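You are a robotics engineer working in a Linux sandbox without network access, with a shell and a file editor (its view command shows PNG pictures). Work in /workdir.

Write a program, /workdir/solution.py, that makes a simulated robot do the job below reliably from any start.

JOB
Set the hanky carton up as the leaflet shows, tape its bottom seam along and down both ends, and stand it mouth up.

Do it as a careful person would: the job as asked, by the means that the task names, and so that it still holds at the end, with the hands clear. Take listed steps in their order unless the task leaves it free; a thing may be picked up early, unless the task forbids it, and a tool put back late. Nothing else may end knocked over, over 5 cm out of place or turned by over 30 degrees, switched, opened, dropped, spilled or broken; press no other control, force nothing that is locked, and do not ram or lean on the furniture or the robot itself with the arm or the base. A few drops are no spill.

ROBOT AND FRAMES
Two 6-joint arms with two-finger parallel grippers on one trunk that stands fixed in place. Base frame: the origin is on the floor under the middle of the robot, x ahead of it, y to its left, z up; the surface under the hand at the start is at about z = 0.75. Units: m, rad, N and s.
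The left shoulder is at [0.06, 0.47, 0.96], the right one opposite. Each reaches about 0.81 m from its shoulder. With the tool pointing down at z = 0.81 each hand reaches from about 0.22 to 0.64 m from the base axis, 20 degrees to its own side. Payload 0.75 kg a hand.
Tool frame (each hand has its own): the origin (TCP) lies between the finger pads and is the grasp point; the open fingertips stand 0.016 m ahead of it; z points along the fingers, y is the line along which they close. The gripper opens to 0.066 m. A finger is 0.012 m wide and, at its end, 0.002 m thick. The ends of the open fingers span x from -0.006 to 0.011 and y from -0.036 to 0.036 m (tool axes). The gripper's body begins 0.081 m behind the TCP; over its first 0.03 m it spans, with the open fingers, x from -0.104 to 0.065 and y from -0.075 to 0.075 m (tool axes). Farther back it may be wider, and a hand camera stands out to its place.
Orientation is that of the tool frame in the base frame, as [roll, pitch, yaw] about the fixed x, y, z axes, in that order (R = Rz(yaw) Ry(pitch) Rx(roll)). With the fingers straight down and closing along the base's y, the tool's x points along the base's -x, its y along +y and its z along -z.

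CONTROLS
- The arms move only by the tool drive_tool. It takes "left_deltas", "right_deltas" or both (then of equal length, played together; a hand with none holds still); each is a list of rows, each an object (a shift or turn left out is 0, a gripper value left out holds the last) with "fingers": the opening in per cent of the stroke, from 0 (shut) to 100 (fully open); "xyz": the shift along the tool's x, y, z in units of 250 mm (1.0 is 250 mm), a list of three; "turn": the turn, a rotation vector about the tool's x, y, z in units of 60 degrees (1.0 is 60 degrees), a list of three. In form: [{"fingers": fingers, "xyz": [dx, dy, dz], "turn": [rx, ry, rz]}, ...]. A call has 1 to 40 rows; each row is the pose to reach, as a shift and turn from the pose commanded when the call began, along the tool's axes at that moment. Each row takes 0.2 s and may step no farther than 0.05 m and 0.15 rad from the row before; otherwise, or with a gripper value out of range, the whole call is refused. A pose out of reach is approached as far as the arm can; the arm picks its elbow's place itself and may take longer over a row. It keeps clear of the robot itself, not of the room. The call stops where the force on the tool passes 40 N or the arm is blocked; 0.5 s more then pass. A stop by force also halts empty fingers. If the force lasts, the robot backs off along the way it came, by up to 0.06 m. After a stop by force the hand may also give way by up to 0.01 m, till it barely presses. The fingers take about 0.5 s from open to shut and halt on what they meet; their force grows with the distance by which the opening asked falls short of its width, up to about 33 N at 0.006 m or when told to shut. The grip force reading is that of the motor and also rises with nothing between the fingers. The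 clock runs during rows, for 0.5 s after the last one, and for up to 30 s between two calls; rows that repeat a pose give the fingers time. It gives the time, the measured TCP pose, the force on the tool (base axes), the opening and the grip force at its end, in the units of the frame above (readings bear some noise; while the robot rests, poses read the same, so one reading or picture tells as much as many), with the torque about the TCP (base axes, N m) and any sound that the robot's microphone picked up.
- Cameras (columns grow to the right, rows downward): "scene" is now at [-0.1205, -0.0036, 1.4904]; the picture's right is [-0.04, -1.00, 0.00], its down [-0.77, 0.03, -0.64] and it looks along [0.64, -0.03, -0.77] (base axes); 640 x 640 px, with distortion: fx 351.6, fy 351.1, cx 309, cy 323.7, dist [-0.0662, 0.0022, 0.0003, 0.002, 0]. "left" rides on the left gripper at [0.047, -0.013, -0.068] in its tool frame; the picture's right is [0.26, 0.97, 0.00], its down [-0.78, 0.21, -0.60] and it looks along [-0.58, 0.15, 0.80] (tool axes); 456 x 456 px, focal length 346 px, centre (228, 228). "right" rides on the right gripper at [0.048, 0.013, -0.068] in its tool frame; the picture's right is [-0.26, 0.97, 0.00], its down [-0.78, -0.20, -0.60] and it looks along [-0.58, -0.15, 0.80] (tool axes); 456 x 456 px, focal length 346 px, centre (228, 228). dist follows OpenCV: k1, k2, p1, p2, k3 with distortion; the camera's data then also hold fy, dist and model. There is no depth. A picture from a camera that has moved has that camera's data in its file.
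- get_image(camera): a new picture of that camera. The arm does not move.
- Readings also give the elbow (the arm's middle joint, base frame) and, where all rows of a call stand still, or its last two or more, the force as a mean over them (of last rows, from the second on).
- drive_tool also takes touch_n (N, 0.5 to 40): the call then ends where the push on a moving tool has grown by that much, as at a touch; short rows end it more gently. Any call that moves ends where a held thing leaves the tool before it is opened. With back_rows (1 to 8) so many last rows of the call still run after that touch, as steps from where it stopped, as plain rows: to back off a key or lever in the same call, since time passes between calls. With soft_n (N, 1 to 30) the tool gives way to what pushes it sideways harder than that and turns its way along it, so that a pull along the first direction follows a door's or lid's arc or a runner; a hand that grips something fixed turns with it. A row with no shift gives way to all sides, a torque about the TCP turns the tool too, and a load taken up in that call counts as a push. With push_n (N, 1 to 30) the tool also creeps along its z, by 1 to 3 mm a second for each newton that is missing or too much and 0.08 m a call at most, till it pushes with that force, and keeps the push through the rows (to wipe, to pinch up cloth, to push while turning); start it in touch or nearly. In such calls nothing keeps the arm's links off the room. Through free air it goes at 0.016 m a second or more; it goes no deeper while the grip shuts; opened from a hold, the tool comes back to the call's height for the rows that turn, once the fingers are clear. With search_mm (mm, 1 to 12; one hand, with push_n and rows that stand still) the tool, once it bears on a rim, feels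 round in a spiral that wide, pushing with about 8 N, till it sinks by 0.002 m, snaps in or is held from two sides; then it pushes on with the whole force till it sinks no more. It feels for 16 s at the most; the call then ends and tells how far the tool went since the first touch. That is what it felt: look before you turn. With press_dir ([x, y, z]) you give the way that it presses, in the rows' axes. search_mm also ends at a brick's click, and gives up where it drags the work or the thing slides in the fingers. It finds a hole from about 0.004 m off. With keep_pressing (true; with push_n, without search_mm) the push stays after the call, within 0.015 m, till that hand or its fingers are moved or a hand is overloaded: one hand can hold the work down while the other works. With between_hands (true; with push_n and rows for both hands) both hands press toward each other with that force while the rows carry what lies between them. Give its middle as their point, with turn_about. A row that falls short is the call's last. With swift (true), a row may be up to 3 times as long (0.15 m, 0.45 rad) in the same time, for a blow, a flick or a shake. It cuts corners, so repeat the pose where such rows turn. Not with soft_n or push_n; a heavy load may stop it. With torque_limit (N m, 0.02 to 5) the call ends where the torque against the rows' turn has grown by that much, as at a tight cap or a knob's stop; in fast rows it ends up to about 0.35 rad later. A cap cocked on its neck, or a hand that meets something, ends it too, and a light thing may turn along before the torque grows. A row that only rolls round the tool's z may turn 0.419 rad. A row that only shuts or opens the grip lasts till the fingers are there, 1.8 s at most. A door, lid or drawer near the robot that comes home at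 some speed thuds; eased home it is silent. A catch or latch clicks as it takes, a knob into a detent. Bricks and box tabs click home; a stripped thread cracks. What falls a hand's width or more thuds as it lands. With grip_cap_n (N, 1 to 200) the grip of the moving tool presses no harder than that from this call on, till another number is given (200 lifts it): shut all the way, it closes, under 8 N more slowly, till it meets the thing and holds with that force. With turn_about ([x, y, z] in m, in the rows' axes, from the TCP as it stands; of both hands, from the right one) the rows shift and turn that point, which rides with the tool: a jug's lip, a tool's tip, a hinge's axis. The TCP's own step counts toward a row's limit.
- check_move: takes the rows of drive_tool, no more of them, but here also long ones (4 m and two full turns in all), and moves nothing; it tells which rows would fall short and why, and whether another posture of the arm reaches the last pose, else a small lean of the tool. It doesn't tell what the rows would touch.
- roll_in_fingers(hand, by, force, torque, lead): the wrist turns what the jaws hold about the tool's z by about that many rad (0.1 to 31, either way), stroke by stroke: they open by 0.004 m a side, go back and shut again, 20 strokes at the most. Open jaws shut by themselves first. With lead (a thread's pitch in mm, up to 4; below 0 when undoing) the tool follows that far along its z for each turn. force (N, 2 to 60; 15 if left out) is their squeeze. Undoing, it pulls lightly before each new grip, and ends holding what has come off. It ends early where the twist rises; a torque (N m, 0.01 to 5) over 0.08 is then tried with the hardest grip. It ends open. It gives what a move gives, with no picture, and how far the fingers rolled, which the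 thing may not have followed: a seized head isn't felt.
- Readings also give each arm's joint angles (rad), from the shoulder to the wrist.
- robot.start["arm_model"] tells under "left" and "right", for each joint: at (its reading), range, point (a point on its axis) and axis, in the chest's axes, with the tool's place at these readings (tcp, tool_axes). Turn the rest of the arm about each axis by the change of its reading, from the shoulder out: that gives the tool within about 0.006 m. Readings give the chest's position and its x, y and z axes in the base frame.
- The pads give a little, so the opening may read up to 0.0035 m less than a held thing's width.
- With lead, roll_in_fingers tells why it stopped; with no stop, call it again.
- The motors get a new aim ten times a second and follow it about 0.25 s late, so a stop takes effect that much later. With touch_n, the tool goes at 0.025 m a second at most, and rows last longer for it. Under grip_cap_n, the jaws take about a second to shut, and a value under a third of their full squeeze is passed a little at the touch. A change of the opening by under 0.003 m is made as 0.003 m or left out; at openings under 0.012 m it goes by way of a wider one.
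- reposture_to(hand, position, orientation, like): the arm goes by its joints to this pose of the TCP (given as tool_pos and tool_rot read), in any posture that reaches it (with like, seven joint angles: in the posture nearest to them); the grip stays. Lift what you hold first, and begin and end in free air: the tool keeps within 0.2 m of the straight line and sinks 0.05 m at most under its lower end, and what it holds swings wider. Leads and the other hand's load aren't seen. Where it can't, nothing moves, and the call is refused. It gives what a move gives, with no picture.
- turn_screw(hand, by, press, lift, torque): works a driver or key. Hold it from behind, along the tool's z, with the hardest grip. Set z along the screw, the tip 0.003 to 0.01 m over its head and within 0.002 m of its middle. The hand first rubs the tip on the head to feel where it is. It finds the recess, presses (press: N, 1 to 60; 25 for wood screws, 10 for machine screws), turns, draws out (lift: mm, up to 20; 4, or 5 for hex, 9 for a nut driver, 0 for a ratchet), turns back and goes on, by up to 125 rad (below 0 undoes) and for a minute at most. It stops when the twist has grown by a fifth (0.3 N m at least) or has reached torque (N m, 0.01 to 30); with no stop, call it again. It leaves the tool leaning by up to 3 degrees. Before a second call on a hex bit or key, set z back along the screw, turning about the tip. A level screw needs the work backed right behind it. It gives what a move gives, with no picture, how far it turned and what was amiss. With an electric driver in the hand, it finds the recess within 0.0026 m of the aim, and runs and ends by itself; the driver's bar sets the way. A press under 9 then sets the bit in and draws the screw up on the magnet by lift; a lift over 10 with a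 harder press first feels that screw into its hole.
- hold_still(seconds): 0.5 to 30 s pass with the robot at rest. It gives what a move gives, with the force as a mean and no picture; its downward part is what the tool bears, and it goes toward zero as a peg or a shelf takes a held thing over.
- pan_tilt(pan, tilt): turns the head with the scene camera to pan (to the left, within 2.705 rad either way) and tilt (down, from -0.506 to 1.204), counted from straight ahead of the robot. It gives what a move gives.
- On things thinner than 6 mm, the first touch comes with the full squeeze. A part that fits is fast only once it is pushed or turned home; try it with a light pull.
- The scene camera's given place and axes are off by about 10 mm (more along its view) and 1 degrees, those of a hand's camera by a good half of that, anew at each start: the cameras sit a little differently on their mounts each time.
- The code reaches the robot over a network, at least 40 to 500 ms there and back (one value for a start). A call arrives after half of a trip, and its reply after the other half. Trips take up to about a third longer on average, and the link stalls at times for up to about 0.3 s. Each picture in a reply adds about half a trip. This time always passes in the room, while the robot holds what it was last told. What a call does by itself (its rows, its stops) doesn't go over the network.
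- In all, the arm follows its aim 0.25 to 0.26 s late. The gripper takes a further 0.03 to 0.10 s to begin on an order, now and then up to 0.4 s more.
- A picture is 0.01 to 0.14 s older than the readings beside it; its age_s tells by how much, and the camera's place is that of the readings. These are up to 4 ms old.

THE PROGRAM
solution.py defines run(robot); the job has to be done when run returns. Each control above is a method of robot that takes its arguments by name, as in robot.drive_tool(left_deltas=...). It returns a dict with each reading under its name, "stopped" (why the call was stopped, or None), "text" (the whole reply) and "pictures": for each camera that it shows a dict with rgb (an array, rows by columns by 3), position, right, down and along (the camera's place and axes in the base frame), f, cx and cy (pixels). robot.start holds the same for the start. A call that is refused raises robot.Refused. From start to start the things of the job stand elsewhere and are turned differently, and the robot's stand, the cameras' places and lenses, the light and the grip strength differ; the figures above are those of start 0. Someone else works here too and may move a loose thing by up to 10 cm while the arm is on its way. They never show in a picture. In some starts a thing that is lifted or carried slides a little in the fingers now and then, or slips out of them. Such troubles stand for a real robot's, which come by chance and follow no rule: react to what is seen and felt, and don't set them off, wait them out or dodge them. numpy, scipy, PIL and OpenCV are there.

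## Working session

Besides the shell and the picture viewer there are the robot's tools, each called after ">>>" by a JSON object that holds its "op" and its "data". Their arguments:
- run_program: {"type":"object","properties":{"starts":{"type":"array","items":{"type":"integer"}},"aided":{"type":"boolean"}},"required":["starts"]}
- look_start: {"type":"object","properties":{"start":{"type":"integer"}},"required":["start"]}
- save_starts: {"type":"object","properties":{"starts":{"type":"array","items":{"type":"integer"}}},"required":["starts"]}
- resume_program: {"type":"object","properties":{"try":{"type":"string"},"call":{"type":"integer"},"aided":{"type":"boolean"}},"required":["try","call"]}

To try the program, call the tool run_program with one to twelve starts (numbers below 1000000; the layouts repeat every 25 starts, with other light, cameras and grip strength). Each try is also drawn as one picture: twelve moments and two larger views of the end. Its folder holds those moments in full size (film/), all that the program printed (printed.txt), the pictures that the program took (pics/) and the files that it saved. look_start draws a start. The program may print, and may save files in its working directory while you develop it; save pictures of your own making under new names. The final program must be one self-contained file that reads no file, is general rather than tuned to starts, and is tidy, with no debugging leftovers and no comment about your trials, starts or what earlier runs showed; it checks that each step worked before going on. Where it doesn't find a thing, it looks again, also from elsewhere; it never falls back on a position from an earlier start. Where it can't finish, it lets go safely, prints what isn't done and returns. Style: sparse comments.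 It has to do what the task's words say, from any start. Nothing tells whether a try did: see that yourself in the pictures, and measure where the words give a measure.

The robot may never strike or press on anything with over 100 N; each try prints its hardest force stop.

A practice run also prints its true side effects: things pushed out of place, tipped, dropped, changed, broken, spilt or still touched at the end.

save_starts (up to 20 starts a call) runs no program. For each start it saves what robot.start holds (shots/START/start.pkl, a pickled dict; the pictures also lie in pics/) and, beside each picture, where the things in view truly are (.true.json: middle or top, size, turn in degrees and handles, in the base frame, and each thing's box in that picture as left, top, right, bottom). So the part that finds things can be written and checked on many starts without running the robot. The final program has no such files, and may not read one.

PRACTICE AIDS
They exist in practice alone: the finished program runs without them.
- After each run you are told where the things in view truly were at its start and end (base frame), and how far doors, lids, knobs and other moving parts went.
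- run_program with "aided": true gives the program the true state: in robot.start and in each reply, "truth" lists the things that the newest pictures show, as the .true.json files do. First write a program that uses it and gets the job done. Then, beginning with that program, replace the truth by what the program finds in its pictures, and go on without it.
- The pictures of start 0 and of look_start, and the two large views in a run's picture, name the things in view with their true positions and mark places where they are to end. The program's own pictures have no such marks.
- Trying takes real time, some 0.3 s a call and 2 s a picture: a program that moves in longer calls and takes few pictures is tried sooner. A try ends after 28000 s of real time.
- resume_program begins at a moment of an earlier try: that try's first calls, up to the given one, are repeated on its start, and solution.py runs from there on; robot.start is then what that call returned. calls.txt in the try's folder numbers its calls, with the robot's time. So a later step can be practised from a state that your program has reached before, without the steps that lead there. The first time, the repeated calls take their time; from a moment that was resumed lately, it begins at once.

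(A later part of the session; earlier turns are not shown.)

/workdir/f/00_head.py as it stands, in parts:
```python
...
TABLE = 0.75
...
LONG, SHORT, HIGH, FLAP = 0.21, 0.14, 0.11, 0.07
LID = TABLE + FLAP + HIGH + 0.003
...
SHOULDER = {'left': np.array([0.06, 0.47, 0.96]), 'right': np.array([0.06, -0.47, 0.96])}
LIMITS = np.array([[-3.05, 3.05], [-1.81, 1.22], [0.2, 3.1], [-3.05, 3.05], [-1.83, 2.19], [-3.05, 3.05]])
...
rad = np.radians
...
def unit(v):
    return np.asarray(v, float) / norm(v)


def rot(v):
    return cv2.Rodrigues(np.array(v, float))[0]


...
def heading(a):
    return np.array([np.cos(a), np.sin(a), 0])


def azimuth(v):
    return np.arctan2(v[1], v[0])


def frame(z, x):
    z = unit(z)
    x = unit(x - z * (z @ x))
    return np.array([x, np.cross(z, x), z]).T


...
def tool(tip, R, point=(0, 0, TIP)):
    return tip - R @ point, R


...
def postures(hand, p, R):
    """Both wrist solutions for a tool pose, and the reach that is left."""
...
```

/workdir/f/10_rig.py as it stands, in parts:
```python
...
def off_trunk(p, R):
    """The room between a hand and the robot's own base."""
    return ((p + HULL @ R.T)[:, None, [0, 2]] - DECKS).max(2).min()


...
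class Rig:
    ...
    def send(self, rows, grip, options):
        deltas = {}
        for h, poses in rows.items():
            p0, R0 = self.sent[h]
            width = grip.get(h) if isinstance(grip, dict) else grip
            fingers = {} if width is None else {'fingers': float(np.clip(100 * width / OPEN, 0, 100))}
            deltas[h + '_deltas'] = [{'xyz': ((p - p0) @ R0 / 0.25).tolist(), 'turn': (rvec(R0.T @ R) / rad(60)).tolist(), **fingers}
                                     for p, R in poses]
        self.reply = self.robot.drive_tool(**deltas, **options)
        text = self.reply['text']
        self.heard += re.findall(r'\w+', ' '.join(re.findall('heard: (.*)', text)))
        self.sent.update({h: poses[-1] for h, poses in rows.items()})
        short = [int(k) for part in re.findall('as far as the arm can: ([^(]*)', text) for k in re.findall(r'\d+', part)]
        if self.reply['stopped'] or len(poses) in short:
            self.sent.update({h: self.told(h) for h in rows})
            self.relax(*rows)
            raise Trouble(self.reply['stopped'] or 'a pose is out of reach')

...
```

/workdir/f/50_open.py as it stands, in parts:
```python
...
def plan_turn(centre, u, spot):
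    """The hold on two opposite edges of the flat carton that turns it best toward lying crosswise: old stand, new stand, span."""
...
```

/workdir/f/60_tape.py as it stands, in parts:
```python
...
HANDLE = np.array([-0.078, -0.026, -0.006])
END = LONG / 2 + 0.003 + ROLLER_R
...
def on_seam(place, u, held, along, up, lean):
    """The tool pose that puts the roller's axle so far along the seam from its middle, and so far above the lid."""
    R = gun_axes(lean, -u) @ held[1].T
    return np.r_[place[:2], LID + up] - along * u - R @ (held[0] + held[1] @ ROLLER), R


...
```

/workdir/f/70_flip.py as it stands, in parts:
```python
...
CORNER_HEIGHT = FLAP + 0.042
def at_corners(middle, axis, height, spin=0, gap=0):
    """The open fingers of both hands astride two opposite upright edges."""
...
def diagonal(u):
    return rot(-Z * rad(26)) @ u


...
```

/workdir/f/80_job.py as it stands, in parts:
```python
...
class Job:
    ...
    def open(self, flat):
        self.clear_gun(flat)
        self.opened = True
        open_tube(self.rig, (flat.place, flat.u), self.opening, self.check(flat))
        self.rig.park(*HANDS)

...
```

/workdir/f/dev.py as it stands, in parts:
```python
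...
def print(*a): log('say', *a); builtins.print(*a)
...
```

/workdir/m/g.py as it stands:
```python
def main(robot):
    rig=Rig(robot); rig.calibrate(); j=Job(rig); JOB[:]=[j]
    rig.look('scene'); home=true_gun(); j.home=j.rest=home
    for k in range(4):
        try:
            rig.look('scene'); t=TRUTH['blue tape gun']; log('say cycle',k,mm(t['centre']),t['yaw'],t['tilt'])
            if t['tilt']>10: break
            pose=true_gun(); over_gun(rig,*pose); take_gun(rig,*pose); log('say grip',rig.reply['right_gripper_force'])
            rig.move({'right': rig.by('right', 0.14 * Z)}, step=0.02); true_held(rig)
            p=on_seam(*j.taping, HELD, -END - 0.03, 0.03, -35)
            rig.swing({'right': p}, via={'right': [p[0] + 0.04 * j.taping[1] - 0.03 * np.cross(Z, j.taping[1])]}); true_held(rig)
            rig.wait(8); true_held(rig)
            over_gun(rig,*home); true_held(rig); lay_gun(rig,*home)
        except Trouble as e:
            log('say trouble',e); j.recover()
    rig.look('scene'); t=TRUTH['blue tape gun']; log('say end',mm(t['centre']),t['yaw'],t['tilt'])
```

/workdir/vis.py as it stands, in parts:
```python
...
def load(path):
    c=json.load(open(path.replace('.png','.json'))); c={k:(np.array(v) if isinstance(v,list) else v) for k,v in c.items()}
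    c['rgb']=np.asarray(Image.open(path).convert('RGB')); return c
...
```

>>> {"op": "run_program", "data": {"starts": [111,119,103,107,110,104], "aided": true}}

```text
start 111: the program ran to its end; ended at 258 s after 112 calls; force stops 0; side effects: none; picture: runs/079_start111/film.png
truly, at the start (base frame, m): hanky carton middle [0.451, 0.015, 0.751], turned -79.0 degrees; hanky carton back bottom flap middle [0.388, -0.139, 0.76], turned to 0.0 degrees (shut 90.0, open 0.0); blue tape gun middle [0.413, -0.292, 0.779], turned -13.0 degrees; hanky carton back wall middle [0.477, -0.123, 0.76], turned to 178.0 degrees (shut 90.0, open 0.0); hanky carton front bottom flap middle [0.363, -0.002, 0.751], turned to 0.0 degrees (shut 90.0, open 0.0); hanky carton back top flap middle [0.566, -0.106, 0.76], turned to 0.0 degrees (shut 90.0, open 0.0); hanky carton left bottom flap middle [0.359, 0.034, 0.757], turned to 0.0 degrees (shut 90.0, open 0.0); hanky carton left wall middle [0.445, 0.049, 0.757], turned to 2.0 degrees (shut 90.0, open 0.0); hanky carton front top flap middle [0.54, 0.031, 0.751], turned to 0.0 degrees (shut 90.0, open 0.0); hanky carton left top flap middle [0.531, 0.065, 0.757], turned to 0.0 degrees (shut 90.0, open 0.0)
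truly, at the end (base frame, m): hanky carton middle [0.452, 0.019, 0.751], turned -81.0 degrees; blue tape gun middle [0.416, -0.289, 0.779], turned -12.0 degrees; new tape roll middle [0.555, 0.415, 0.774], turned -90.0 degrees; marker pen middle [0.555, 0.325, 0.759], turned 7.0 degrees; hanky carton right wall middle [0.48, -0.154, 0.754], turned to 2.0 degrees (shut 90.0, open 0.0); hanky carton back bottom flap middle [0.385, -0.133, 0.76], turned to 0.0 degrees (shut 90.0, open 0.0); hanky carton back wall middle [0.475, -0.119, 0.76], turned to 178.0 degrees (shut 90.0, open 0.0); hanky carton right top flap middle [0.566, -0.139, 0.754], turned to -0.0 degrees (shut 90.0, open 0.0)
truly, parts that move: hanky carton back bottom flap turns from 90 (shut) to 0 (open) degrees: 0 at the start, 0 to 0 on the way, 0 at the end; hanky carton back wall turns from 90 (shut) to 0 (open) degrees: 178 at the start, 178 to 178 on the way, 178 at the end; hanky carton front bottom flap turns from 90 (shut) to 0 (open) degrees: 0 at the start, 0 to 0 on the way, 0 at the end; hanky carton back top flap turns from 90 (shut) to 0 (open) degrees: 0 at the start, 0 to 0 on the way, 0 at the end; hanky carton left bottom flap turns from 90 (shut) to 0 (open) degrees: 0 at the start, 0 to 0 on the way, 0 at the end; hanky carton left wall turns from 90 (shut) to 0 (open) degrees: 2 at the start, 2 to 2 on the way, 2 at the end; hanky carton front top flap turns from 90 (shut) to 0 (open) degrees: 0 at the start, 0 to 0 on the way, 0 at the end; hanky carton left top flap turns from 90 (shut) to 0 (open) degrees: 0 at the start, 0 to 0 on the way, 0 at the end

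start 119: the program ran to its end; ended at 228 s after 103 calls; force stops 0; side effects: none; picture: runs/079_start119/film.png
truly, at the start (base frame, m): hanky carton middle [0.407, -0.072, 0.751], turned -74.0 degrees; hanky carton left wall middle [0.397, -0.038, 0.757], turned to 2.0 degrees (shut 90.0, open 0.0); hanky carton left bottom flap middle [0.314, -0.062, 0.757], turned to 0.0 degrees (shut 90.0, open 0.0); hanky carton left top flap middle [0.481, -0.014, 0.757], turned to 0.0 degrees (shut 90.0, open 0.0); hanky carton front bottom flap middle [0.32, -0.097, 0.751], turned to 0.0 degrees (shut 90.0, open 0.0); hanky carton front top flap middle [0.494, -0.047, 0.751], turned to 0.0 degrees (shut 90.0, open 0.0); hanky carton back bottom flap middle [0.359, -0.231, 0.76], turned to 0.0 degrees (shut 90.0, open 0.0); hanky carton back wall middle [0.446, -0.206, 0.76], turned to 178.0 degrees (shut 90.0, open 0.0); marker pen middle [0.605, 0.225, 0.759], turned 7.0 degrees; hanky carton back top flap middle [0.533, -0.181, 0.76], turned to 0.0 degrees (shut 90.0, open 0.0); new tape roll middle [0.605, 0.315, 0.774], turned -90.0 degrees; blue tape gun middle [0.506, -0.526, 0.779], turned 15.0 degrees
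truly, at the end (base frame, m): hanky carton middle [0.407, -0.072, 0.751], turned -74.0 degrees; hanky carton back bottom flap middle [0.359, -0.231, 0.76], turned to 0.0 degrees (shut 90.0, open 0.0); blue tape gun middle [0.51, -0.527, 0.779], turned 19.0 degrees; hanky carton back wall middle [0.446, -0.206, 0.76], turned to 178.0 degrees (shut 90.0, open 0.0); new tape roll middle [0.605, 0.315, 0.774], turned -90.0 degrees; hanky carton back top flap middle [0.533, -0.181, 0.76], turned to 0.0 degrees (shut 90.0, open 0.0); marker pen middle [0.605, 0.225, 0.759], turned 7.0 degrees
truly, parts that move: hanky carton left wall turns from 90 (shut) to 0 (open) degrees: 2 at the start, 2 to 2 on the way, 2 at the end; hanky carton left bottom flap turns from 90 (shut) to 0 (open) degrees: 0 at the start, 0 to 0 on the way, 0 at the end; hanky carton left top flap turns from 90 (shut) to 0 (open) degrees: 0 at the start, 0 to 0 on the way, 0 at the end; hanky carton front bottom flap turns from 90 (shut) to 0 (open) degrees: 0 at the start, 0 to 0 on the way, 0 at the end; hanky carton front top flap turns from 90 (shut) to 0 (open) degrees: 0 at the start, 0 to 0 on the way, 0 at the end; hanky carton back bottom flap turns from 90 (shut) to 0 (open) degrees: 0 at the start, 0 to 0 on the way, 0 at the end; hanky carton back wall turns from 90 (shut) to 0 (open) degrees: 178 at the start, 178 to 178 on the way, 178 at the end; hanky carton back top flap turns from 90 (shut) to 0 (open) degrees: 0 at the start, 0 to 0 on the way, 0 at the end

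start 103: the program ran to its end; ended at 265 s after 112 calls; force stops 0; side effects: none; picture: runs/079_start103/film.png
truly, at the start (base frame, m): hanky carton middle [0.405, -0.131, 0.751], turned -63.0 degrees; hanky carton left wall middle [0.389, -0.099, 0.757], turned to 2.0 degrees (shut 90.0, open 0.0); hanky carton left top flap middle [0.467, -0.06, 0.757], turned to 0.0 degrees (shut 90.0, open 0.0); hanky carton left bottom flap middle [0.311, -0.138, 0.757], turned to 0.0 degrees (shut 90.0, open 0.0); hanky carton front top flap middle [0.486, -0.09, 0.751], turned to 0.0 degrees (shut 90.0, open 0.0); hanky carton front bottom flap middle [0.324, -0.171, 0.751], turned to 0.0 degrees (shut 90.0, open 0.0); hanky carton back bottom flap middle [0.387, -0.296, 0.76], turned to 0.0 degrees (shut 90.0, open 0.0); hanky carton back wall middle [0.468, -0.256, 0.76], turned to 178.0 degrees (shut 90.0, open 0.0); blue tape gun middle [0.476, -0.474, 0.779], turned -22.0 degrees; hanky carton back top flap middle [0.548, -0.215, 0.76], turned to 0.0 degrees (shut 90.0, open 0.0); carton leaflet middle [0.715, -0.043, 0.883], turned -73.0 degrees; marker pen middle [0.605, 0.275, 0.759], turned 7.0 degrees
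truly, at the end (base frame, m): hanky carton middle [0.405, -0.131, 0.751], turned -63.0 degrees; hanky carton back bottom flap middle [0.387, -0.296, 0.76], turned to 0.0 degrees (shut 90.0, open 0.0); blue tape gun middle [0.475, -0.473, 0.779], turned -23.0 degrees; hanky carton back wall middle [0.468, -0.256, 0.76], turned to 178.0 degrees (shut 90.0, open 0.0); new tape roll middle [0.605, 0.365, 0.774], turned -90.0 degrees; hanky carton back top flap middle [0.548, -0.215, 0.76], turned to 0.0 degrees (shut 90.0, open 0.0); marker pen middle [0.605, 0.275, 0.759], turned 7.0 degrees; hanky carton front bottom flap middle [0.324, -0.171, 0.751], turned to 0.0 degrees (shut 90.0, open 0.0); hanky carton left bottom flap middle [0.311, -0.138, 0.757], turned to 0.0 degrees (shut 90.0, open 0.0)
truly, parts that move: hanky carton left wall turns from 90 (shut) to 0 (open) degrees: 2 at the start, 2 to 2 on the way, 2 at the end; hanky carton left top flap turns from 90 (shut) to 0 (open) degrees: 0 at the start, 0 to 0 on the way, 0 at the end; hanky carton left bottom flap turns from 90 (shut) to 0 (open) degrees: 0 at the start, 0 to 0 on the way, 0 at the end; hanky carton front top flap turns from 90 (shut) to 0 (open) degrees: 0 at the start, 0 to 0 on the way, 0 at the end; hanky carton front bottom flap turns from 90 (shut) to 0 (open) degrees: 0 at the start, 0 to 0 on the way, 0 at the end; hanky carton back bottom flap turns from 90 (shut) to 0 (open) degrees: 0 at the start, 0 to 0 on the way, 0 at the end; hanky carton back wall turns from 90 (shut) to 0 (open) degrees: 178 at the start, 178 to 178 on the way, 178 at the end; hanky carton back top flap turns from 90 (shut) to 0 (open) degrees: 0 at the start, 0 to 0 on the way, 0 at the end

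start 107: the program ran to its end; ended at 247 s after 112 calls; force stops 0; side effects: none; picture: runs/079_start107/film.png
truly, at the start (base frame, m): hanky carton left bottom flap middle [0.294, -0.066, 0.757], turned to 0.0 degrees (shut 90.0, open 0.0); hanky carton front bottom flap middle [0.33, -0.065, 0.751], turned to 0.0 degrees (shut 90.0, open 0.0); hanky carton back bottom flap middle [0.468, -0.047, 0.76], turned to 0.0 degrees (shut 90.0, open 0.0); hanky carton left wall middle [0.283, 0.021, 0.757], turned to 2.0 degrees (shut 90.0, open 0.0); blue tape gun middle [0.383, -0.261, 0.779], turned -14.0 degrees; hanky carton back wall middle [0.457, 0.043, 0.76], turned to 178.0 degrees (shut 90.0, open 0.0); hanky carton left top flap middle [0.273, 0.107, 0.757], turned to 0.0 degrees (shut 90.0, open 0.0); hanky carton front top flap middle [0.307, 0.115, 0.751], turned to 0.0 degrees (shut 90.0, open 0.0); hanky carton back top flap middle [0.446, 0.132, 0.76], turned to 0.0 degrees (shut 90.0, open 0.0); carton leaflet middle [0.68, 0.102, 0.883], turned -91.0 degrees; marker pen middle [0.505, 0.375, 0.759], turned 7.0 degrees
truly, at the end (base frame, m): blue tape gun middle [0.385, -0.254, 0.779], turned -10.0 degrees; marker pen middle [0.505, 0.375, 0.759], turned 7.0 degrees; new tape roll middle [0.505, 0.465, 0.774], turned -90.0 degrees; used tissue carton first short base flap middle [0.742, -0.357, 0.818], turned to -8.8 degrees (shut 90.0, open 0.0); hanky carton back top flap middle [0.446, 0.132, 0.76], turned to 0.0 degrees (shut 90.0, open 0.0); flat cup carton first short base flap middle [0.714, -0.371, 0.786], turned to 0.1 degrees (shut 90.0, open 0.0); used tissue carton second long base flap middle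 [0.739, -0.38, 0.808], turned to -0.0 degrees (shut 90.0, open 0.0); flat biscuit carton first short base flap middle [0.73, -0.37, 0.792], turned to 0.1 degrees (shut 90.0, open 0.0); flat cup carton second long base flap middle [0.714, -0.406, 0.783], turned to 0.0 degrees (shut 90.0, open 0.0)
truly, parts that move: hanky carton left bottom flap turns from 90 (shut) to 0 (open) degrees: 0 at the start, 0 to 0 on the way, 0 at the end; hanky carton front bottom flap turns from 90 (shut) to 0 (open) degrees: 0 at the start, 0 to 0 on the way, 0 at the end; hanky carton back bottom flap turns from 90 (shut) to 0 (open) degrees: 0 at the start, 0 to 0 on the way, 0 at the end; hanky carton left wall turns from 90 (shut) to 0 (open) degrees: 2 at the start, 2 to 2 on the way, 2 at the end; hanky carton back wall turns from 90 (shut) to 0 (open) degrees: 178 at the start, 178 to 178 on the way, 178 at the end; hanky carton left top flap turns from 90 (shut) to 0 (open) degrees: 0 at the start, 0 to 0 on the way, 0 at the end; hanky carton front top flap turns from 90 (shut) to 0 (open) degrees: 0 at the start, 0 to 0 on the way, 0 at the end; hanky carton back top flap turns from 90 (shut) to 0 (open) degrees: 0 at the start, 0 to 0 on the way, 0 at the end

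start 110: the program ran to its end; ended at 255 s after 102 calls; force stops 0; side effects: none; picture: runs/079_start110/film.png
truly, at the start (base frame, m): hanky carton left wall middle [0.37, -0.036, 0.757], turned to 2.0 degrees (shut 90.0, open 0.0); hanky carton left bottom flap middle [0.284, -0.049, 0.757], turned to 0.0 degrees (shut 90.0, open 0.0); hanky carton left top flap middle [0.456, -0.022, 0.757], turned to 0.0 degrees (shut 90.0, open 0.0); hanky carton front bottom flap middle [0.287, -0.084, 0.751], turned to 0.0 degrees (shut 90.0, open 0.0); hanky carton front top flap middle [0.465, -0.056, 0.751], turned to 0.0 degrees (shut 90.0, open 0.0); hanky carton back wall middle [0.398, -0.208, 0.76], turned to 178.0 degrees (shut 90.0, open 0.0); hanky carton back bottom flap middle [0.309, -0.223, 0.76], turned to 0.0 degrees (shut 90.0, open 0.0); hanky carton back top flap middle [0.487, -0.194, 0.76], turned to 0.0 degrees (shut 90.0, open 0.0); blue tape gun middle [0.413, -0.455, 0.779], turned -8.0 degrees; marker pen middle [0.555, 0.275, 0.759], turned 7.0 degrees; carton leaflet middle [0.715, -0.073, 0.883], turned -81.0 degrees; new tape roll middle [0.555, 0.365, 0.774], turned -90.0 degrees
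truly, at the end (base frame, m): hanky carton middle [0.376, -0.07, 0.751], turned -81.0 degrees; blue tape gun middle [0.386, -0.464, 0.779], turned -5.0 degrees; new tape roll middle [0.555, 0.365, 0.774], turned -90.0 degrees; hanky carton back wall middle [0.398, -0.208, 0.76], turned to 178.0 degrees (shut 90.0, open 0.0); marker pen middle [0.555, 0.275, 0.759], turned 7.0 degrees; hanky carton back top flap middle [0.487, -0.194, 0.76], turned to 0.0 degrees (shut 90.0, open 0.0); hanky carton back bottom flap middle [0.309, -0.223, 0.76], turned to 0.0 degrees (shut 90.0, open 0.0)
truly, parts that move: hanky carton left wall turns from 90 (shut) to 0 (open) degrees: 2 at the start, 2 to 2 on the way, 2 at the end; hanky carton left bottom flap turns from 90 (shut) to 0 (open) degrees: 0 at the start, 0 to 0 on the way, 0 at the end; hanky carton left top flap turns from 90 (shut) to 0 (open) degrees: 0 at the start, 0 to 0 on the way, 0 at the end; hanky carton front bottom flap turns from 90 (shut) to 0 (open) degrees: 0 at the start, 0 to 0 on the way, 0 at the end; hanky carton front top flap turns from 90 (shut) to 0 (open) degrees: 0 at the start, 0 to 0 on the way, 0 at the end; hanky carton back wall turns from 90 (shut) to 0 (open) degrees: 178 at the start, 178 to 178 on the way, 178 at the end; hanky carton back bottom flap turns from 90 (shut) to 0 (open) degrees: 0 at the start, 0 to 0 on the way, 0 at the end; hanky carton back top flap turns from 90 (shut) to 0 (open) degrees: 0 at the start, 0 to 0 on the way, 0 at the end

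start 104: the program ran to its end; ended at 224 s after 101 calls; force stops 0; side effects: none; picture: runs/079_start104/film.png
truly, at the start (base frame, m): hanky carton middle [0.419, 0.144, 0.751], turned -98.0 degrees; hanky carton back bottom flap middle [0.311, 0.018, 0.76], turned to 0.0 degrees (shut 90.0, open 0.0); hanky carton back wall middle [0.4, 0.005, 0.76], turned to 178.0 degrees (shut 90.0, open 0.0); hanky carton back top flap middle [0.49, -0.007, 0.76], turned to 0.0 degrees (shut 90.0, open 0.0); hanky carton front bottom flap middle [0.33, 0.156, 0.751], turned to 0.0 degrees (shut 90.0, open 0.0); hanky carton left bottom flap middle [0.338, 0.191, 0.757], turned to 0.0 degrees (shut 90.0, open 0.0); hanky carton left wall middle [0.424, 0.179, 0.757], turned to 2.0 degrees (shut 90.0, open 0.0); marker pen middle [0.555, 0.425, 0.759], turned 7.0 degrees; new tape roll middle [0.555, 0.515, 0.774], turned -90.0 degrees; hanky carton front top flap middle [0.509, 0.132, 0.751], turned to 0.0 degrees (shut 90.0, open 0.0); hanky carton left top flap middle [0.51, 0.167, 0.757], turned to 0.0 degrees (shut 90.0, open 0.0); blue tape gun middle [0.439, -0.285, 0.779], turned 0.0 degrees; carton leaflet middle [0.73, 0.04, 0.883], turned -90.0 degrees
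truly, at the end (base frame, m): blue tape gun middle [0.443, -0.285, 0.779], turned 2.0 degrees; marker pen middle [0.555, 0.425, 0.759], turned 7.0 degrees; new tape roll middle [0.555, 0.515, 0.774], turned -90.0 degrees; hanky carton left wall middle [0.424, 0.179, 0.757], turned to 2.0 degrees (shut 90.0, open 0.0); hanky carton left bottom flap middle [0.338, 0.191, 0.757], turned to 0.0 degrees (shut 90.0, open 0.0); hanky carton left top flap middle [0.51, 0.167, 0.757], turned to 0.0 degrees (shut 90.0, open 0.0); hanky carton front bottom flap middle [0.33, 0.156, 0.751], turned to 0.0 degrees (shut 90.0, open 0.0)
truly, parts that move: hanky carton back bottom flap turns from 90 (shut) to 0 (open) degrees: 0 at the start, 0 to 0 on the way, 0 at the end; hanky carton back wall turns from 90 (shut) to 0 (open) degrees: 178 at the start, 178 to 178 on the way, 178 at the end; hanky carton back top flap turns from 90 (shut) to 0 (open) degrees: 0 at the start, 0 to 0 on the way, 0 at the end; hanky carton front bottom flap turns from 90 (shut) to 0 (open) degrees: 0 at the start, 0 to 0 on the way, 0 at the end; hanky carton left bottom flap turns from 90 (shut) to 0 (open) degrees: 0 at the start, 0 to 0 on the way, 0 at the end; hanky carton left wall turns from 90 (shut) to 0 (open) degrees: 2 at the start, 2 to 2 on the way, 2 at the end; hanky carton front top flap turns from 90 (shut) to 0 (open) degrees: 0 at the start, 0 to 0 on the way, 0 at the end; hanky carton left top flap turns from 90 (shut) to 0 (open) degrees: 0 at the start, 0 to 0 on the way, 0 at the end
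```

```bash
cd /workdir; for d in runs/079*; do echo; echo "== $d"; grep -E "^say (cyc|grip|tro|end)|held:|!!" $d/log.txt | grep -v deck | sed -E 's/ +held: shift / /; s/ rot \[ *[-0-9.]+ +([-0-9.]+).*/ \1/; s/say cycle/\nC/; s/say //; s/; the commanded.*//; s/drive_tool//' | cut -c1-100 | tr '\n' ' ' | sed 's/ C /\nC /g'; done
```

```text
== runs/079_start103

C 0 [476 -474 779] -22.0 0 grip 31.6  [-3 -2 0] 20.4  [4 -5 2] 20.7  [4 -5 2] 20.7  [-3 -1 0] 20.6 
C 1 [476 -473 779] -23.0 0 grip 31.3  [-2 0 0] 20.3  [4 -6 3] 20.3  [4 -5 3] 20.  [-2 -1 0] 20.3 
C 2 [476 -474 779] -21.0 0 grip 31.0  [-2 -1 0] 20.5  [4 -6 3] 20.8  [4 -5 2] 20.3  [-2 -1 1] 19.7 
C 3 [476 -473 779] -22.0 0 grip 31.0  [-4 -0 -1] 21.3  [2 -5 0] 21.4  [3 -5 1] 21.3  [-3 -1 -0] 21.2 end [475 -473 779] -23.0 0 
== runs/079_start104

C 0 [439 -285 779] 0.0 0 grip 33.7  [1 1 -1] 1.  [3 -1 -1] 4.6  [3 -1 -1] 4.5  [3 2 -1] 7.3 
C 1 [445 -285 779] 0.0 0 grip 32.8   !! 58  stopped in row 8 (right hand): the held thing left the tool trouble stopped in row 8 (right hand): the held thing left the tool 
C 2 [408 -381 779] 20.0 0 grip 33.2  [-1 1 -1] -1.5  [1 -1 -1] -1.7  [1 -1 -1] -1.6  [-1 1 -1] -1.5 
C 3 [440 -284 779] 0.0 0 grip 32.7  [-0 1 -1] -2.7  [5 -1 -0] 2.9  [6 -2 0] 2.9  [4 1 0] 2.9 end [443 -285 779] 2.0 0 
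== runs/079_start107

C 0 [383 -261 779] -14.0 0 grip 28.9  [0 8 2] 20.2  [2 -7 -11] 19.6  [3 -7 -10] 19.3  [0 8 2] 20.2 
C 1 [387 -249 779] -14.0 0 grip 29.4  [-2 9 2] 19.3  [1 -7 -10] 19.6  [1 -7 -10] 19.2  [-2 8 3] 20.1 
C 2 [383 -250 779] -14.0 0 grip 29.1  [0 8 3] 19.1  [3 -8 -10] 18.8  [3 -7 -10] 19.  [1 8 3] 19.3 
C 3 [386 -252 779] -14.0 0 grip 29.1  [-1 8 2] 20.1  [1 -7 -11] 19.8  [2 -7 -11] 19.8  [-0 9 2] 20. end [385 -254 779] -10.0 0 
== runs/079_start110

C 0 [413 -455 779] -8.0 0 grip 29.6  [-1 4 1] 3.6  [-8 -1 -9] 3.4  [-9 -2 -8] 3.5  [-1 6 1] 3.9 
C 1 [415 -449 779] -8.0 0 grip 30.3  [-0 4 2] 0.6  [-8 -1 -8] 0.4  [-8 -2 -7] 0.5  [-0 5 1] 0.9 
C 2 [417 -447 779] -9.0 0 grip 30.0  [-8 4 -17] 20.8  [-11 -2 -29] 19.1  [-11 -2 -29] 19.8  [0 5 -22] 16.5   !! 88  stopped in row 5 (right hand): the force on the tool changed 
C 3 [426 -449 779] -8.0 0 grip 29.9   !! 98  stopped in row 8 (right hand): the held thing left the tool trouble stopped in row 8 (right hand): the held thing left the tool end [386 -464 779] -5.0 0 
== runs/079_start111

C 0 [413 -292 779] -13.0 0 grip 21.7  [-30 3 -17] 37.3  [-19 -2 -29] 25.7  [-19 -1 -29] 25.7  [-28 3 -18] 36.6   !! 48  stopped in row 4 (right hand): the force on the tool changed 
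C 1 [414 -285 779] -13.0 0 grip 22.0  [3 3 3] 18.4  [3 -1 -4] 18.1  [4 -1 -3] 17.8  [4 4 -0] 20.5 
C 2 [418 -289 779] -11.0 0 grip 21.8  [2 3 4] 19.2  [2 -1 -4] 18.5  [1 -1 -3] 18.3  [2 3 3] 18.5 
C 3 [414 -288 779] -12.0 0 grip 22.2  [2 4 3] 19.2  [2 -1 -3] 17.9  [2 -1 -4] 17.9  [2 3 4] 18.3 end [416 -289 779] -12.0 0 
== runs/079_start119

C 0 [506 -526 779] 15.0 0 grip 33.1  [-1 0 1] -2.3   !! 40  heard: thud | stopped in row 4 (right hand): the held thing left the tool trouble stopped in row 4 (right hand): the held thing left the tool 
C 1 [550 -607 779] 18.0 0 grip 33.0  [-2 1 -1] -2.1  [10 -3 6] 11.4  [10 -3 7] 11.7  [-1 -1 -0] 10.4 
C 2 [508 -529 779] 15.0 0 grip 32.7  [-1 0 -1] -0.  [10 -3 7] 16.  [9 -3 7] 16.1  [-6 -1 -6] 22.6 
C 3 [508 -526 779] 14.0 0 grip 32.6  [-1 -0 -0] -2.9  [11 -3 7] -2.6  [10 -3 7] -3.  [-0 0 -0] -3.1 end [510 -527 779] 19.0 0 
```

```bash
cd /workdir && cat > t7.py <<'E'
from lib import *
def held(t):
    g=frame([np.sin(rad(t)),0,-np.cos(rad(t))],X); return -HANDLE@g,g.T
stops=[(-END-0.022,-0.042,-48),(-END,-0.042,-48),(-END,0,-44),(-0.05,0.012,-7),(0.101,0.012,54),(END,-0.011,64),(END,-0.054,64),(END,-0.054,31),(END+0.05,0.01,36)]
def marg(h,pose):
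    qs,left=postures(h,*pose); m=max(min((q-LIMITS[:,0]).min(),(LIMITS[:,1]-q).min()) for q in qs); return left,m,off_trunk(*pose)
def lefts(place,u):
    v=np.cross(Z,u); out=[]
    R = frame(u * np.cos(rad(42)) - Z * np.sin(rad(42)), -Z); tip = np.r_[(place - 0.035 * u)[:2], LID]; out+= [tool(tip+0.075*Z,R)]
    R = frame(rot(Z * rad(28)) @ -v - Z * np.tan(rad(38)), -Z); tip = np.r_[(place - 0.015 * u + 0.03 * v)[:2], LID]; out+=[tool(tip+0.035*Z,R)]
    R = rot(u * rad(-4)) @ frame(-Z * np.cos(rad(38)) + u * np.sin(rad(38)), -u); p=place - 0.04 * u + (SHORT / 2 + 0.005) * v + (2 * FLAP + HIGH - 0.022) * Z; out+=[(p+0.008*Z,R),(p+0.055*Z,R)]
    ah=unit(u-0.4*v); cr=place+v*(SHORT/2+0.011)+Z*(FLAP+HIGH+0.002)
    for a,r,b in ((-18,0.11,0.03),(-25,0.058,0),(80,0.05,0)):
        out+=[tool(cr+r*(Z*np.cos(rad(a))+v*-1*np.sin(rad(a)))-b*ah,frame(ah*np.cos(rad(50))-Z*np.sin(rad(50)),-Z))]
    out+=[at_corners(place,diagonal(u),CORNER_HEIGHT,0,g)['left'] for g in (0.06,0)]
    return out
for x,y,d in [(0.41,-0.085,87),(0.45,-0.085,87),(0.42,-0.085,87),(0.40,-0.1,87),(0.41,-0.11,87),(0.41,-0.11,93),(0.425,-0.1,93),(0.39,-0.11,90)]:
    place=np.array([x,y,TABLE]); u=heading(azimuth(place-SHOULDER['right'])-rad(d))
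    print(x,y,d,'yaw',round(np.degrees(azimuth(u))))
    for t in (28,51):
        m=np.array([marg('right',on_seam(place,u,held(t),*s)) for s in stops]); print('  t',t,'reach',(m[:,0]*1000).round().astype(int),'joint',m[:,1].min().round(2),'deck',(m[:,2].min()*1000).round())
    m=np.array([marg('left',p) for p in lefts(place,u)]); print('  left',(m[:,0]*1000).round().astype(int),'joint',m[:,1].min().round(2),'deck',(m[:,2].min()*1000).round())
E
python3 t7.py; ./LL 077_start114 120 175 150
```

```text
0.41 -0.085 87 yaw -39
  t 28 reach [ 69  85  80 149 126 114 122 165 105] joint 0.49 deck 100.0
  t 51 reach [-6 10  4 73 47 35 44 88 27] joint -0.0 deck 113.0
  left [ 94  59  97  78  80  75  76 299 241] joint 0.55 deck 56.0
0.45 -0.085 87 yaw -42
  t 28 reach [ 49  65  60 128 107  95 103 143  86] joint 0.41 deck 100.0
  t 51 reach [-25 -10 -16  52  28  16  25  67   8] joint -0.0 deck 113.0
  left [ 80  21  71  53  45  40  49 264 209] joint 0.35 deck 86.0
0.42 -0.085 87 yaw -40
  t 28 reach [ 64  80  75 144 122 110 118 159 100] joint 0.47 deck 100.0
  t 51 reach [-11   5  -1  68  43  30  39  83  22] joint -0.0 deck 113.0
  left [ 91  50  91  72  72  66  70 291 234] joint 0.51 deck 65.0
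0.4 -0.1 87 yaw -40
  t 28 reach [ 81  97  92 163 139 126 134 178 117] joint 0.54 deck 100.0
  t 51 reach [  6  22  16  87  59  47  56 101  38] joint 0.21 deck 113.0
  left [ 85  56  90  72  77  70  70 293 235] joint 0.53 deck 55.0
0.41 -0.11 87 yaw -41
  t 28 reach [ 81  97  92 163 139 126 135 178 117] joint 0.54 deck 100.0
  t 51 reach [  7  23  16  87  59  47  56 102  39] joint 0.21 deck 113.0
  left [ 75  37  76  58  60  53  55 277 219] joint 0.45 deck 60.0
0.41 -0.11 93 yaw -47
  t 28 reach [120 135 128 178 106  89  97 151  85] joint 0.55 deck 100.0
  t 51 reach [ 44  59  51 100  26  10  18  75   8] joint 0.26 deck 113.0
  left [ 82  19  71  53  43  38  49 262 209] joint 0.34 deck 76.0
0.425 -0.1 93 yaw -48
  t 28 reach [108 123 116 164  93  77  84 137  73] joint 0.51 deck 100.0
  t 51 reach [33 47 39 87 14 -2  6 61 -4] joint -0.0 deck 113.0
  left [ 84  13  69  51  38  34  47 256 205] joint 0.29 deck 86.0
0.39 -0.11 90 yaw -43
  t 28 reach [109 125 119 181 132 116 125 175 110] joint 0.63 deck 100.0
  t 51 reach [ 34  50  43 104  52  37  46  98  32] joint 0.41 deck 113.0
  left [ 84  47  86  68  69  63  65 287 229] joint 0.49 deck 56.0
120 m l[374 71 971] e[1 1 -2] F[-1 4 4] W=92 lB=53 [355 4 877] -95/90
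121 m l[369 63 946] e[-2 -0 -4] F[-2 1 3] W=91 lB=90 fT=4 [352 5 877] -95/90
122 m l[367 71 936] e[-0 -4 7] F[-2 2 4] W=91 lB=106 fT=2 [353 5 877] -95/90
123 m l[367 89 1038] e[-1 1 -0] F[1 -0 -2] W=91 lB=53 [354 4 877] -95/90
124 g r[407 -108 977] e[0 -1 -0] F[1 1 -1] w30 W=90 lB=53 [354 3 875] -95/90
125 m r[406 -209 1049] e[-0 -1 3] F[3 3 0] W=90 lB=53 [354 3 875] -95/90
128 see bottom up [428 -1] -94 W91 [ 0 -3  3 54] q0.37/179 d[2 0] 1 W=90 lB=53  (15s)
say step fold_right
-- hold_back
129 sw l[503 36 1027] e[-1 1 -6] F[-2 1 0] w50 W=90 lB=53 [354 3 875] -95/90
132 see bottom up [427 -1] -94 W91 [ 0 -3  3 54] q0.37/186 d[2 0] 1 W=90 lB=53  (8s)
134 m l[505 34 975] e[-1 0 -3] F[8 -6 1] W=90 lB=53 [354 5 875] -94/90
135 g l[504 34 977] e[-1 1 -1] F[-1 0 -0] w2 W=88 bB=-3 lB=53 [361 13 878] -95/91
-- fold_short
136 sw r[463 -165 991] e[-1 -0 2] F[0 -1 1] w0 W=88 bB=-3 lB=53 [360 13 880] -95/91
138 m r[467 -131 993] e[1 -0 0] F[-2 0 0] W=88 bB=-3 lB=53 [361 13 880] -95/91
139 m r[467 -127 994] e[1 -1 1] F[-3 -2 0] W=88 bB=-3 lB=53 [361 13 880] -95/91
140 m r[467 -113 993] e[-0 -0 0] F[-3 -5 0] W=86 bB=-3 lB=53 rB=12 [364 16 880] -95/90
141 m r[466 -97 984] e[-1 0 -2] F[-2 -5 3] W=86 bB=-4 lB=53 rB=29 [363 18 877] -95/90
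142 m r[464 -83 970] e[3 -2 -3] F[-2 -3 4] W=86 bB=-4 lB=53 rB=55 [360 19 877] -96/90
143 m r[449 -72 945] e[-1 -1 -4] F[-3 -2 3] W=87 bB=-4 lB=53 rB=94 [360 15 878] -96/90
144 m r[439 -73 936] e[-0 4 7] F[-3 -1 3] W=90 bB=-4 lB=53 rB=107 bT=2 [362 6 878] -95/90
145 m r[438 -91 1039] e[0 -1 1] F[2 1 -2] W=87 bB=-3 lB=53 rB=54 [365 12 879] -95/90
146 g l[510 33 977] e[5 -1 -1] F[3 -2 2] w30 W=87 lB=53 rB=54 [365 14 875] -95/90
147 m l[520 133 1044] e[3 1 -3] F[6 -4 1] W=87 lB=53 rB=54 [365 14 875] -95/90
150 see bottom up [438 4] -94 W86 [-3  0  3 54] q0.37/172 d[2 -1] 1 W=87 lB=53 rB=54  (13s)
say step fold_right
-- hold_back
151 sw l[510 43 1023] e[-2 1 -7] F[0 0 0] w50 W=87 lB=53 rB=54 [365 14 875] -95/90
154 see bottom up [438 4] -94 W85 [-3  0  6 51] q0.33/137 d[2 -2] 1 W=87 lB=53 rB=54  (8s)
156 m l[516 38 974] e[0 -1 -4] F[4 -3 -1] W=87 lB=58 rB=54 [366 16 875] -94/90
157 g l[515 39 976] e[-1 -0 -2] F[8 -6 1] w2 W=90 lB=55 rB=54 [371 16 880] -97/92
-- fold_short
158 sw r[475 -159 990] e[-0 0 1] F[0 -0 0] w0 W=90 lB=55 rB=54 [370 14 881] -96/92
160 m r[477 -125 993] e[0 1 0] F[-2 -2 -0] W=90 lB=55 rB=54 [370 14 881] -96/92
161 m r[479 -123 994] e[1 -2 1] F[-2 -2 -0] W=90 lB=55 rB=54 [370 14 882] -96/92
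162 m r[473 -101 993] e[-6 7 -0] F[-3 -2 0] W=90 lB=55 rB=54 [362 7 883] -97/92
163 m r[475 -85 981] e[-3 7 -6] F[-2 -3 0] W=90 lB=55 rB=56 [366 3 888] -96/92
164 m r[472 -74 964] e[-0 2 -9] F[-1 -2 1] W=91 lB=55 rB=70 [368 5 881] -96/92
165 m r[459 -63 943] e[-2 3 -6] F[-3 -2 3] W=91 bB=-2 lB=54 rB=96 [370 3 880] -95/92
166 m r[451 -68 935] e[1 4 7] F[-2 -1 2] W=91 bB=-2 lB=54 rB=107 [370 2 880] -95/92
167 m r[449 -88 1038] e[-0 -2 -0] F[1 0 -2] W=91 bB=-2 lB=54 rB=57 [373 4 881] -95/92
168 g l[521 37 969] e[5 -2 -9] F[8 -6 2] w30 W=89 lB=60 rB=57 [369 7 875] -90/90
  !! 169 drive_tool left hand out of reach, approached as far as the arm can: row 2 (row 2: the arm is stretched; short by 0.007 m and 0.0 rad)
169 m l[523 54 1005] e[-5 -83 -34] F[-0 1 -1] W=89 lB=53 rB=57 [369 7 875] -90/90
172 see bottom up [440 6] -92 W90 [ 0 57  0 54] q0.34/147 d[-2 -0] 0 W=89 lB=53 rB=57  (12s)
say step crease
-- crease_shorts
174 sw l[439 87 1013] e[-13 -19 -13] F[4 -9 3] w4 r[443 -90 1029] e[-4 4 4] F[-2 1 1] w0 W=91 bB=-16 fB=-21 lB=53 rB=56 bT=9 [407 -94 914] -23/101
```

```bash
cd /workdir && sed -n 143,148p runs/077_start114/calls.txt; sed -n 167,176p runs/077_start114/calls.txt; grep -h "as far as the arm can" runs/*/log.txt | grep -E "can: rows|[0-9], [0-9]+ \(" | cut -c1-250 | head -5; grep -h "as far as the arm can" runs/*/log.txt | wc -l; python3 - <<'E'
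from lib import *
for n,r,sent,hs in pickle.load(open('runs/077_start114/rec.pkl','rb')):
    if 167<=n<=175: print(n,hs,np.array(r['left_tool_pos']),sent['left'][0],np.round(r['left_joint angles'],2))
E
```

```text
143 320.2 s drive_tool
144 321.6 s drive_tool
145 323.4 s drive_tool
146 324.6 s drive_tool
147 326.2 s drive_tool
148 326.4 s get_image
167 367.3 s drive_tool
168 368.4 s drive_tool
169 369.5 s drive_tool
170 369.7 s get_image
171 370.0 s get_image
172 370.3 s get_image
173 386.4 s drive_tool
174 387.6 s reposture_to
175 387.8 s get_image
176 388.1 s get_image
120
167 ['right'] [0.522 0.028 0.972] [0.525 0.034 0.979] [ 0.6   0.92  0.    0.52  0.56  1.38 -1.07]
169 ['left'] [0.527 0.046 1.001] [0.531 0.132 1.043] [ 0.57  1.01  0.    0.24  0.55  1.58 -0.95]
173 ['left', 'right'] [0.448 0.01  1.003] [0.455 0.101 1.031] [0.78 0.68 0.   0.79 0.29 1.33 0.62]
```

```bash
cd /workdir && grep -c "as far as the arm can" runs/07[0-6]*/log.txt | grep -v ":0"; sed -i 's/^for x,y,d in .*/for x,y,d in [(0.39,-0.095,89),(0.42,-0.123,89),(0.42,-0.123,88)]:/' t7.py; python3 t7.py; ./LL 077_start107 36 66 170 | grep -v "^--"; ./LL 077_start107 66 150 170 | grep -E "see|say" | head -30
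```

```text
runs/074_start27/log.txt:10
runs/074_start31/log.txt:12
runs/074_start46/log.txt:9
runs/075_start31/log.txt:1
runs/076_start109/log.txt:1
0.39 -0.095 89 yaw -40
  t 28 reach [ 95 112 106 170 129 115 124 171 108] joint 0.59 deck 100.0
  t 51 reach [21 36 29 93 50 36 45 95 30] joint 0.33 deck 113.0
  left [ 94  64  99  80  84  78  79 302 244] joint 0.57 deck 54.0
0.42 -0.123 89 yaw -45
  t 28 reach [ 95 111 106 170 129 115 123 171 108] joint 0.59 deck 100.0
  t 51 reach [20 36 29 93 50 36 45 94 30] joint 0.33 deck 113.0
  left [ 65  10  58  40  35  29  36 252 196] joint 0.26 deck 77.0
0.42 -0.123 88 yaw -44
  t 28 reach [ 89 105 100 168 135 121 130 175 113] joint 0.57 deck 100.0
  t 51 reach [14 30 23 91 55 42 51 99 35] joint 0.29 deck 113.0
  left [ 64  13  59  41  38  31  37 254 198] joint 0.29 deck 73.0
36 see gun [418 -268] -15 d[-2 -8] (7s)
39 see gun [418 -268] -15 d[-2 -8] (6s)
40 sw r[337 -272 914] e[1 0 1] F[1 -0 2] w66 W=2  [318 25 751] 7/0
43 see gun [419 -269] -15 d[-0 -9] (6s)
44 m r[336 -271 815] e[0 1 2] F[-1 2 1] W=2  [318 25 751] 7/0
45 m r[335 -272 774] e[-1 0 1] F[-0 -0 2] W=2  [318 25 751] 7/0
46 g r[336 -272 773] e[-0 -0 0] F[1 -1 4] w22 W=2  [318 25 751] 7/0
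47 m r[334 -273 1023] e[-1 -1 2] F[0 -0 -6] p0.0 w21.6 T0.11  W=2  [318 25 751] 7/0
48 sw r[336 -413 1024] e[-0 0 2] F[4 0 -4] p0.0 w21.6 T0.11  W=2  [318 25 751] 7/0
  !! 49 drive_tool right hand out of reach, approached as far as the arm can: row 20 (row 20: the arm can't take that pose from this posture; short by 0.008 m and 0.035 r
say Looking again, since a pose is out of reach.
50 m r[284 -421 884] e[1 2 4] F[3 1 -5] p0.0 w21.6 T0.20  W=2  [318 25 751] 7/0
51 m l[439 344 1136] e[-0 -0 0] F[2 0 0] W=2  [318 25 751] 7/0
52 m l[427 365 1209] e[-1 1 -2] F[-3 -0 -2] W=2  [318 25 751] 7/0
53 sw l[433 358 1131] e[-1 4 3] F[5 0 3] w66 W=2  [318 25 751] 7/0
54 m r[280 -420 1081] e[-3 3 1] F[-1 0 -7] p0.0 w21.6 T0.18  W=2  [318 25 751] 7/0
55 sw r[335 -410 1021] e[-1 4 -1] F[-4 0 -6] p0.0 w21.6 T0.11  W=2  [318 25 751] 7/0
  !! 56 drive_tool right hand out of reach, approached as far as the arm can: row 20 (row 20: the arm can't take that pose from this posture; short by 0.008 m and 0.035 r
57 m r[281 -423 881] e[2 2 1] F[3 1 -6] p0.0 w21.6 T0.23  W=2  [318 25 751] 7/0
58 m l[432 358 1131] e[0 1 0] F[2 -1 1] W=2  [318 25 751] 7/0
59 m l[423 376 1206] e[1 2 -1] F[-3 -0 -4] W=2  [318 25 751] 7/0
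60 sw l[433 357 1132] e[-0 3 3] F[5 0 1] w66 W=2  [318 25 751] 7/0
61 m r[275 -423 1080] e[-4 2 0] F[-1 -1 -7] p0.0 w21.6 T0.21  W=2  [318 25 751] 7/0
62 sw r[336 -410 1019] e[-1 3 -2] F[-4 0 -6] p0.0 w21.6 T0.11  W=2  [318 25 751] 7/0
  !! 63 drive_tool right hand out of reach, approached as far as the arm can: row 19 (row 19: the arm can't take that pose from this posture; short by 0.007 m and 0.017 r
63 m r[338 -411 801] e[1 2 16] F[0 0 -1] p0.0 w22.0 T0.33  W=2  [318 25 751] 7/0
64 g r[338 -409 801] e[1 4 16] F[-0 1 0] w66 W=2  [318 25 751] 7/0
65 m r[344 -410 927] e[8 3 14] F[0 0 -3] W=2  [318 25 751] 7/0
66 sw r[455 -354 1135] e[21 -0 6] F[-3 -1 -4] w66 W=2  [318 25 751] 7/0
72 see lying [389 27] 6 W2 [0 0 0 0] q0.32/151 d[3 -8] -1 W=2   (18s)
say step turn
75 see gun [410 -403] -3 d[-4 -5] (6s)
79 see lying [388 27] 6 W2 [0 0 0 0] q0.29/112 d[2 -7] -0 W=2   (17s)
101 see lying [374 -10] -42 W2 [0 0 0 0] q0.42/256 d[2 -5] -1 W=2   (20s)
say step turn
104 see gun [410 -402] -3 d[-4 -5] (7s)
108 see lying [378 -15] -43 W2 [0 0 0 0] q0.39/144 d[6 -10] -1 W=2   (21s)
127 see lying [369 -15] -45 W2 [0 0 0 0] q0.43/267 d[1 -5] -1 W=2   (20s)
say step turn
130 see gun [411 -402] -3 d[-4 -5] (7s)
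say Looking again, since the flat carton is out of reach.
136 see lying [369 -15] -46 W2 [0 0 0 0] q0.42/254 d[1 -5] -1 W=2   (18s)
say step turn
139 see gun [410 -402] -3 d[-4 -5] (7s)
say Looking again, since the flat carton is out of reach.
145 see lying [369 -15] -46 W2 [0 0 0 0] q0.42/258 d[1 -6] -1 W=2   (20s)
say step turn
say Not done: the carton is not taped and stood mouth up with the gun put back, since a step does not have its effect.
```

```bash
cd /workdir && grep "as far as the arm can" runs/076_start109/log.txt | cut -c1-200; ./LL 077_start107 76 128 150 | grep -v "^--" | cut -c1-120; cat > t8.py <<'E'
from lib import *
for c,yaw in (((0.389,0.027),6),((0.374,-0.01),-42),((0.369,-0.015),-45)):
    c=np.r_[c,TABLE]; p=plan_turn(c,heading(rad(yaw)),np.array([0.36,0,TABLE]))
    print(p and [(s[0].round(3),np.degrees(azimuth(s[1])).round()) for s in p[:2]],p and p[2])
E
python3 t8.py
```

```text
  !! 232 drive_tool right hand out of reach, approached as far as the arm can: row 11 (row 11: the arm can't take that pose from this posture; short by 0.01 m and 0.07 rad)
76 sw l[355 174 833] e[2 -0 1] F[-3 3 -0] w66 r[382 -121 849] e[-4 4 18] F[-3 -4 0] w66 W=2  [318 25 751] 7/0
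79 see lying [388 27] 6 W2 [0 0 0 0] q0.29/112 d[2 -7] -0 W=2   (17s)
81 m l[354 175 780] e[0 -1 -1] F[1 -2 0] W=2  [318 25 751] 7/0
82 m l[352 177 766] e[-2 1 1] F[-4 3 16] W=2  [318 25 751] 7/0
83 m l[351 178 781] e[-2 -2 1] F[1 -1 -2] W=2  [318 25 751] 7/0
84 m l[356 172 773] e[2 0 1] F[-1 2 2] W=2  [318 25 751] 7/0
85 m l[356 165 770] e[2 -0 1] F[-3 3 -0] W=2  [318 25 751] 7/0
86 m l[354 159 767] e[-1 -0 -0] F[-2 3 0] W=2  [318 25 751] 7/0
87 m l[356 154 767] e[0 1 1] F[-3 4 2] W=2  [318 25 751] 7/0
88 m l[358 153 768] e[2 -1 2] F[-3 8 0] W=2  [318 25 751] 7/0
89 m l[359 152 773] e[3 -2 2] F[1 1 -3] W=3  [318 25 751] 7/0
90 m l[381 150 773] e[-0 -2 1] F[-3 5 1] W=4  [318 25 751] 7/0
91 m l[406 143 772] e[0 -3 1] F[-3 5 1] W=4  [318 25 751] 7/0
92 m l[428 134 772] e[-2 -1 -0] F[-2 6 1] W=2  [318 25 751] 7/0
93 m l[448 117 771] e[-3 -3 -1] F[-2 5 1] W=3  [318 25 751] 7/0
94 m l[462 93 772] e[-8 -8 0] F[-4 5 0] W=2  [318 25 751] 7/0
95 m l[469 98 772] e[-1 -3 1] F[-0 1 1] W=2  [318 25 751] 7/0
96 m l[482 111 779] e[2 2 -1] F[-3 2 -0] W=2  [318 25 751] 7/0
97 m l[479 110 828] e[-0 1 -3] F[1 0 -2] W=2  [318 25 751] 7/0
98 sw l[432 354 1130] e[-1 -0 2] F[3 -0 1] w66 r[455 -356 1135] e[21 -2 7] F[-4 0 -4] w66 W=2  [318 25 751] 7/0
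101 see lying [374 -10] -42 W2 [0 0 0 0] q0.42/256 d[2 -5] -1 W=2   (20s)
say step turn
104 see gun [410 -402] -3 d[-4 -5] (7s)
105 sw l[460 113 831] e[0 -2 -0] F[-4 3 0] w66 r[255 -104 857] e[-4 2 25] F[-2 -2 1] w66 W=2  [318 25 751] 7/0
108 see lying [378 -15] -43 W2 [0 0 0 0] q0.39/144 d[6 -10] -1 W=2   (21s)
110 m l[462 116 780] e[0 0 -2] F[1 0 -1] W=2  [318 25 751] 7/0
111 m l[461 118 765] e[-1 1 1] F[-3 3 12] W=2  [318 25 751] 7/0
112 m l[462 120 777] e[-2 0 -2] F[2 -2 -2] W=2  [318 25 751] 7/0
113 m l[461 114 771] e[2 0 0] F[-2 1 1] W=2  [318 25 751] 7/0
114 m l[455 107 770] e[1 -2 1] F[-0 1 1] W=2  [318 25 751] 7/0
115 m l[451 103 767] e[0 -1 0] F[-0 1 1] W=2  [318 25 751] 7/0
116 m l[445 99 766] e[-1 -1 -1] F[-2 4 2] W=2  [318 25 751] 7/0
117 m l[446 98 765] e[-0 -1 -1] F[4 2 2] W=2  [318 25 751] 7/0
118 m l[441 97 769] e[-6 -3 -3] F[5 -4 -2] W=3  [318 25 751] 7/0
119 m l[452 86 775] e[-9 -12 3] F[-4 5 2] W=2  [318 25 751] 7/0
120 m l[466 86 771] e[-10 -9 -0] F[-5 4 1] W=2  [318 25 751] 7/0
121 m l[476 97 768] e[0 1 -2] F[4 -4 0] W=2  [318 25 751] 7/0
122 m l[485 105 777] e[-1 2 -2] F[-2 1 -2] W=2  [318 25 751] 7/0
123 m l[487 102 830] e[0 -1 -2] F[0 0 -2] W=2  [318 25 751] 7/0
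124 sw l[433 356 1131] e[-1 2 3] F[4 -1 1] w66 r[454 -354 1137] e[20 0 9] F[-3 -0 -3] w66 W=2  [318 25 751] 7/0
127 see lying [369 -15] -45 W2 [0 0 0 0] q0.43/267 d[1 -5] -1 W=2   (20s)
say step turn
[(array([0.369, 0.025, 0.75 ]), np.float64(-84.0)), (array([0.372, 0.015, 0.75 ]), np.float64(-139.0))] 0.25
[(array([0.359, 0.003, 0.75 ]), np.float64(-132.0)), (array([0.373, 0.016, 0.75 ]), np.float64(-142.0))] 0.25
None None
```

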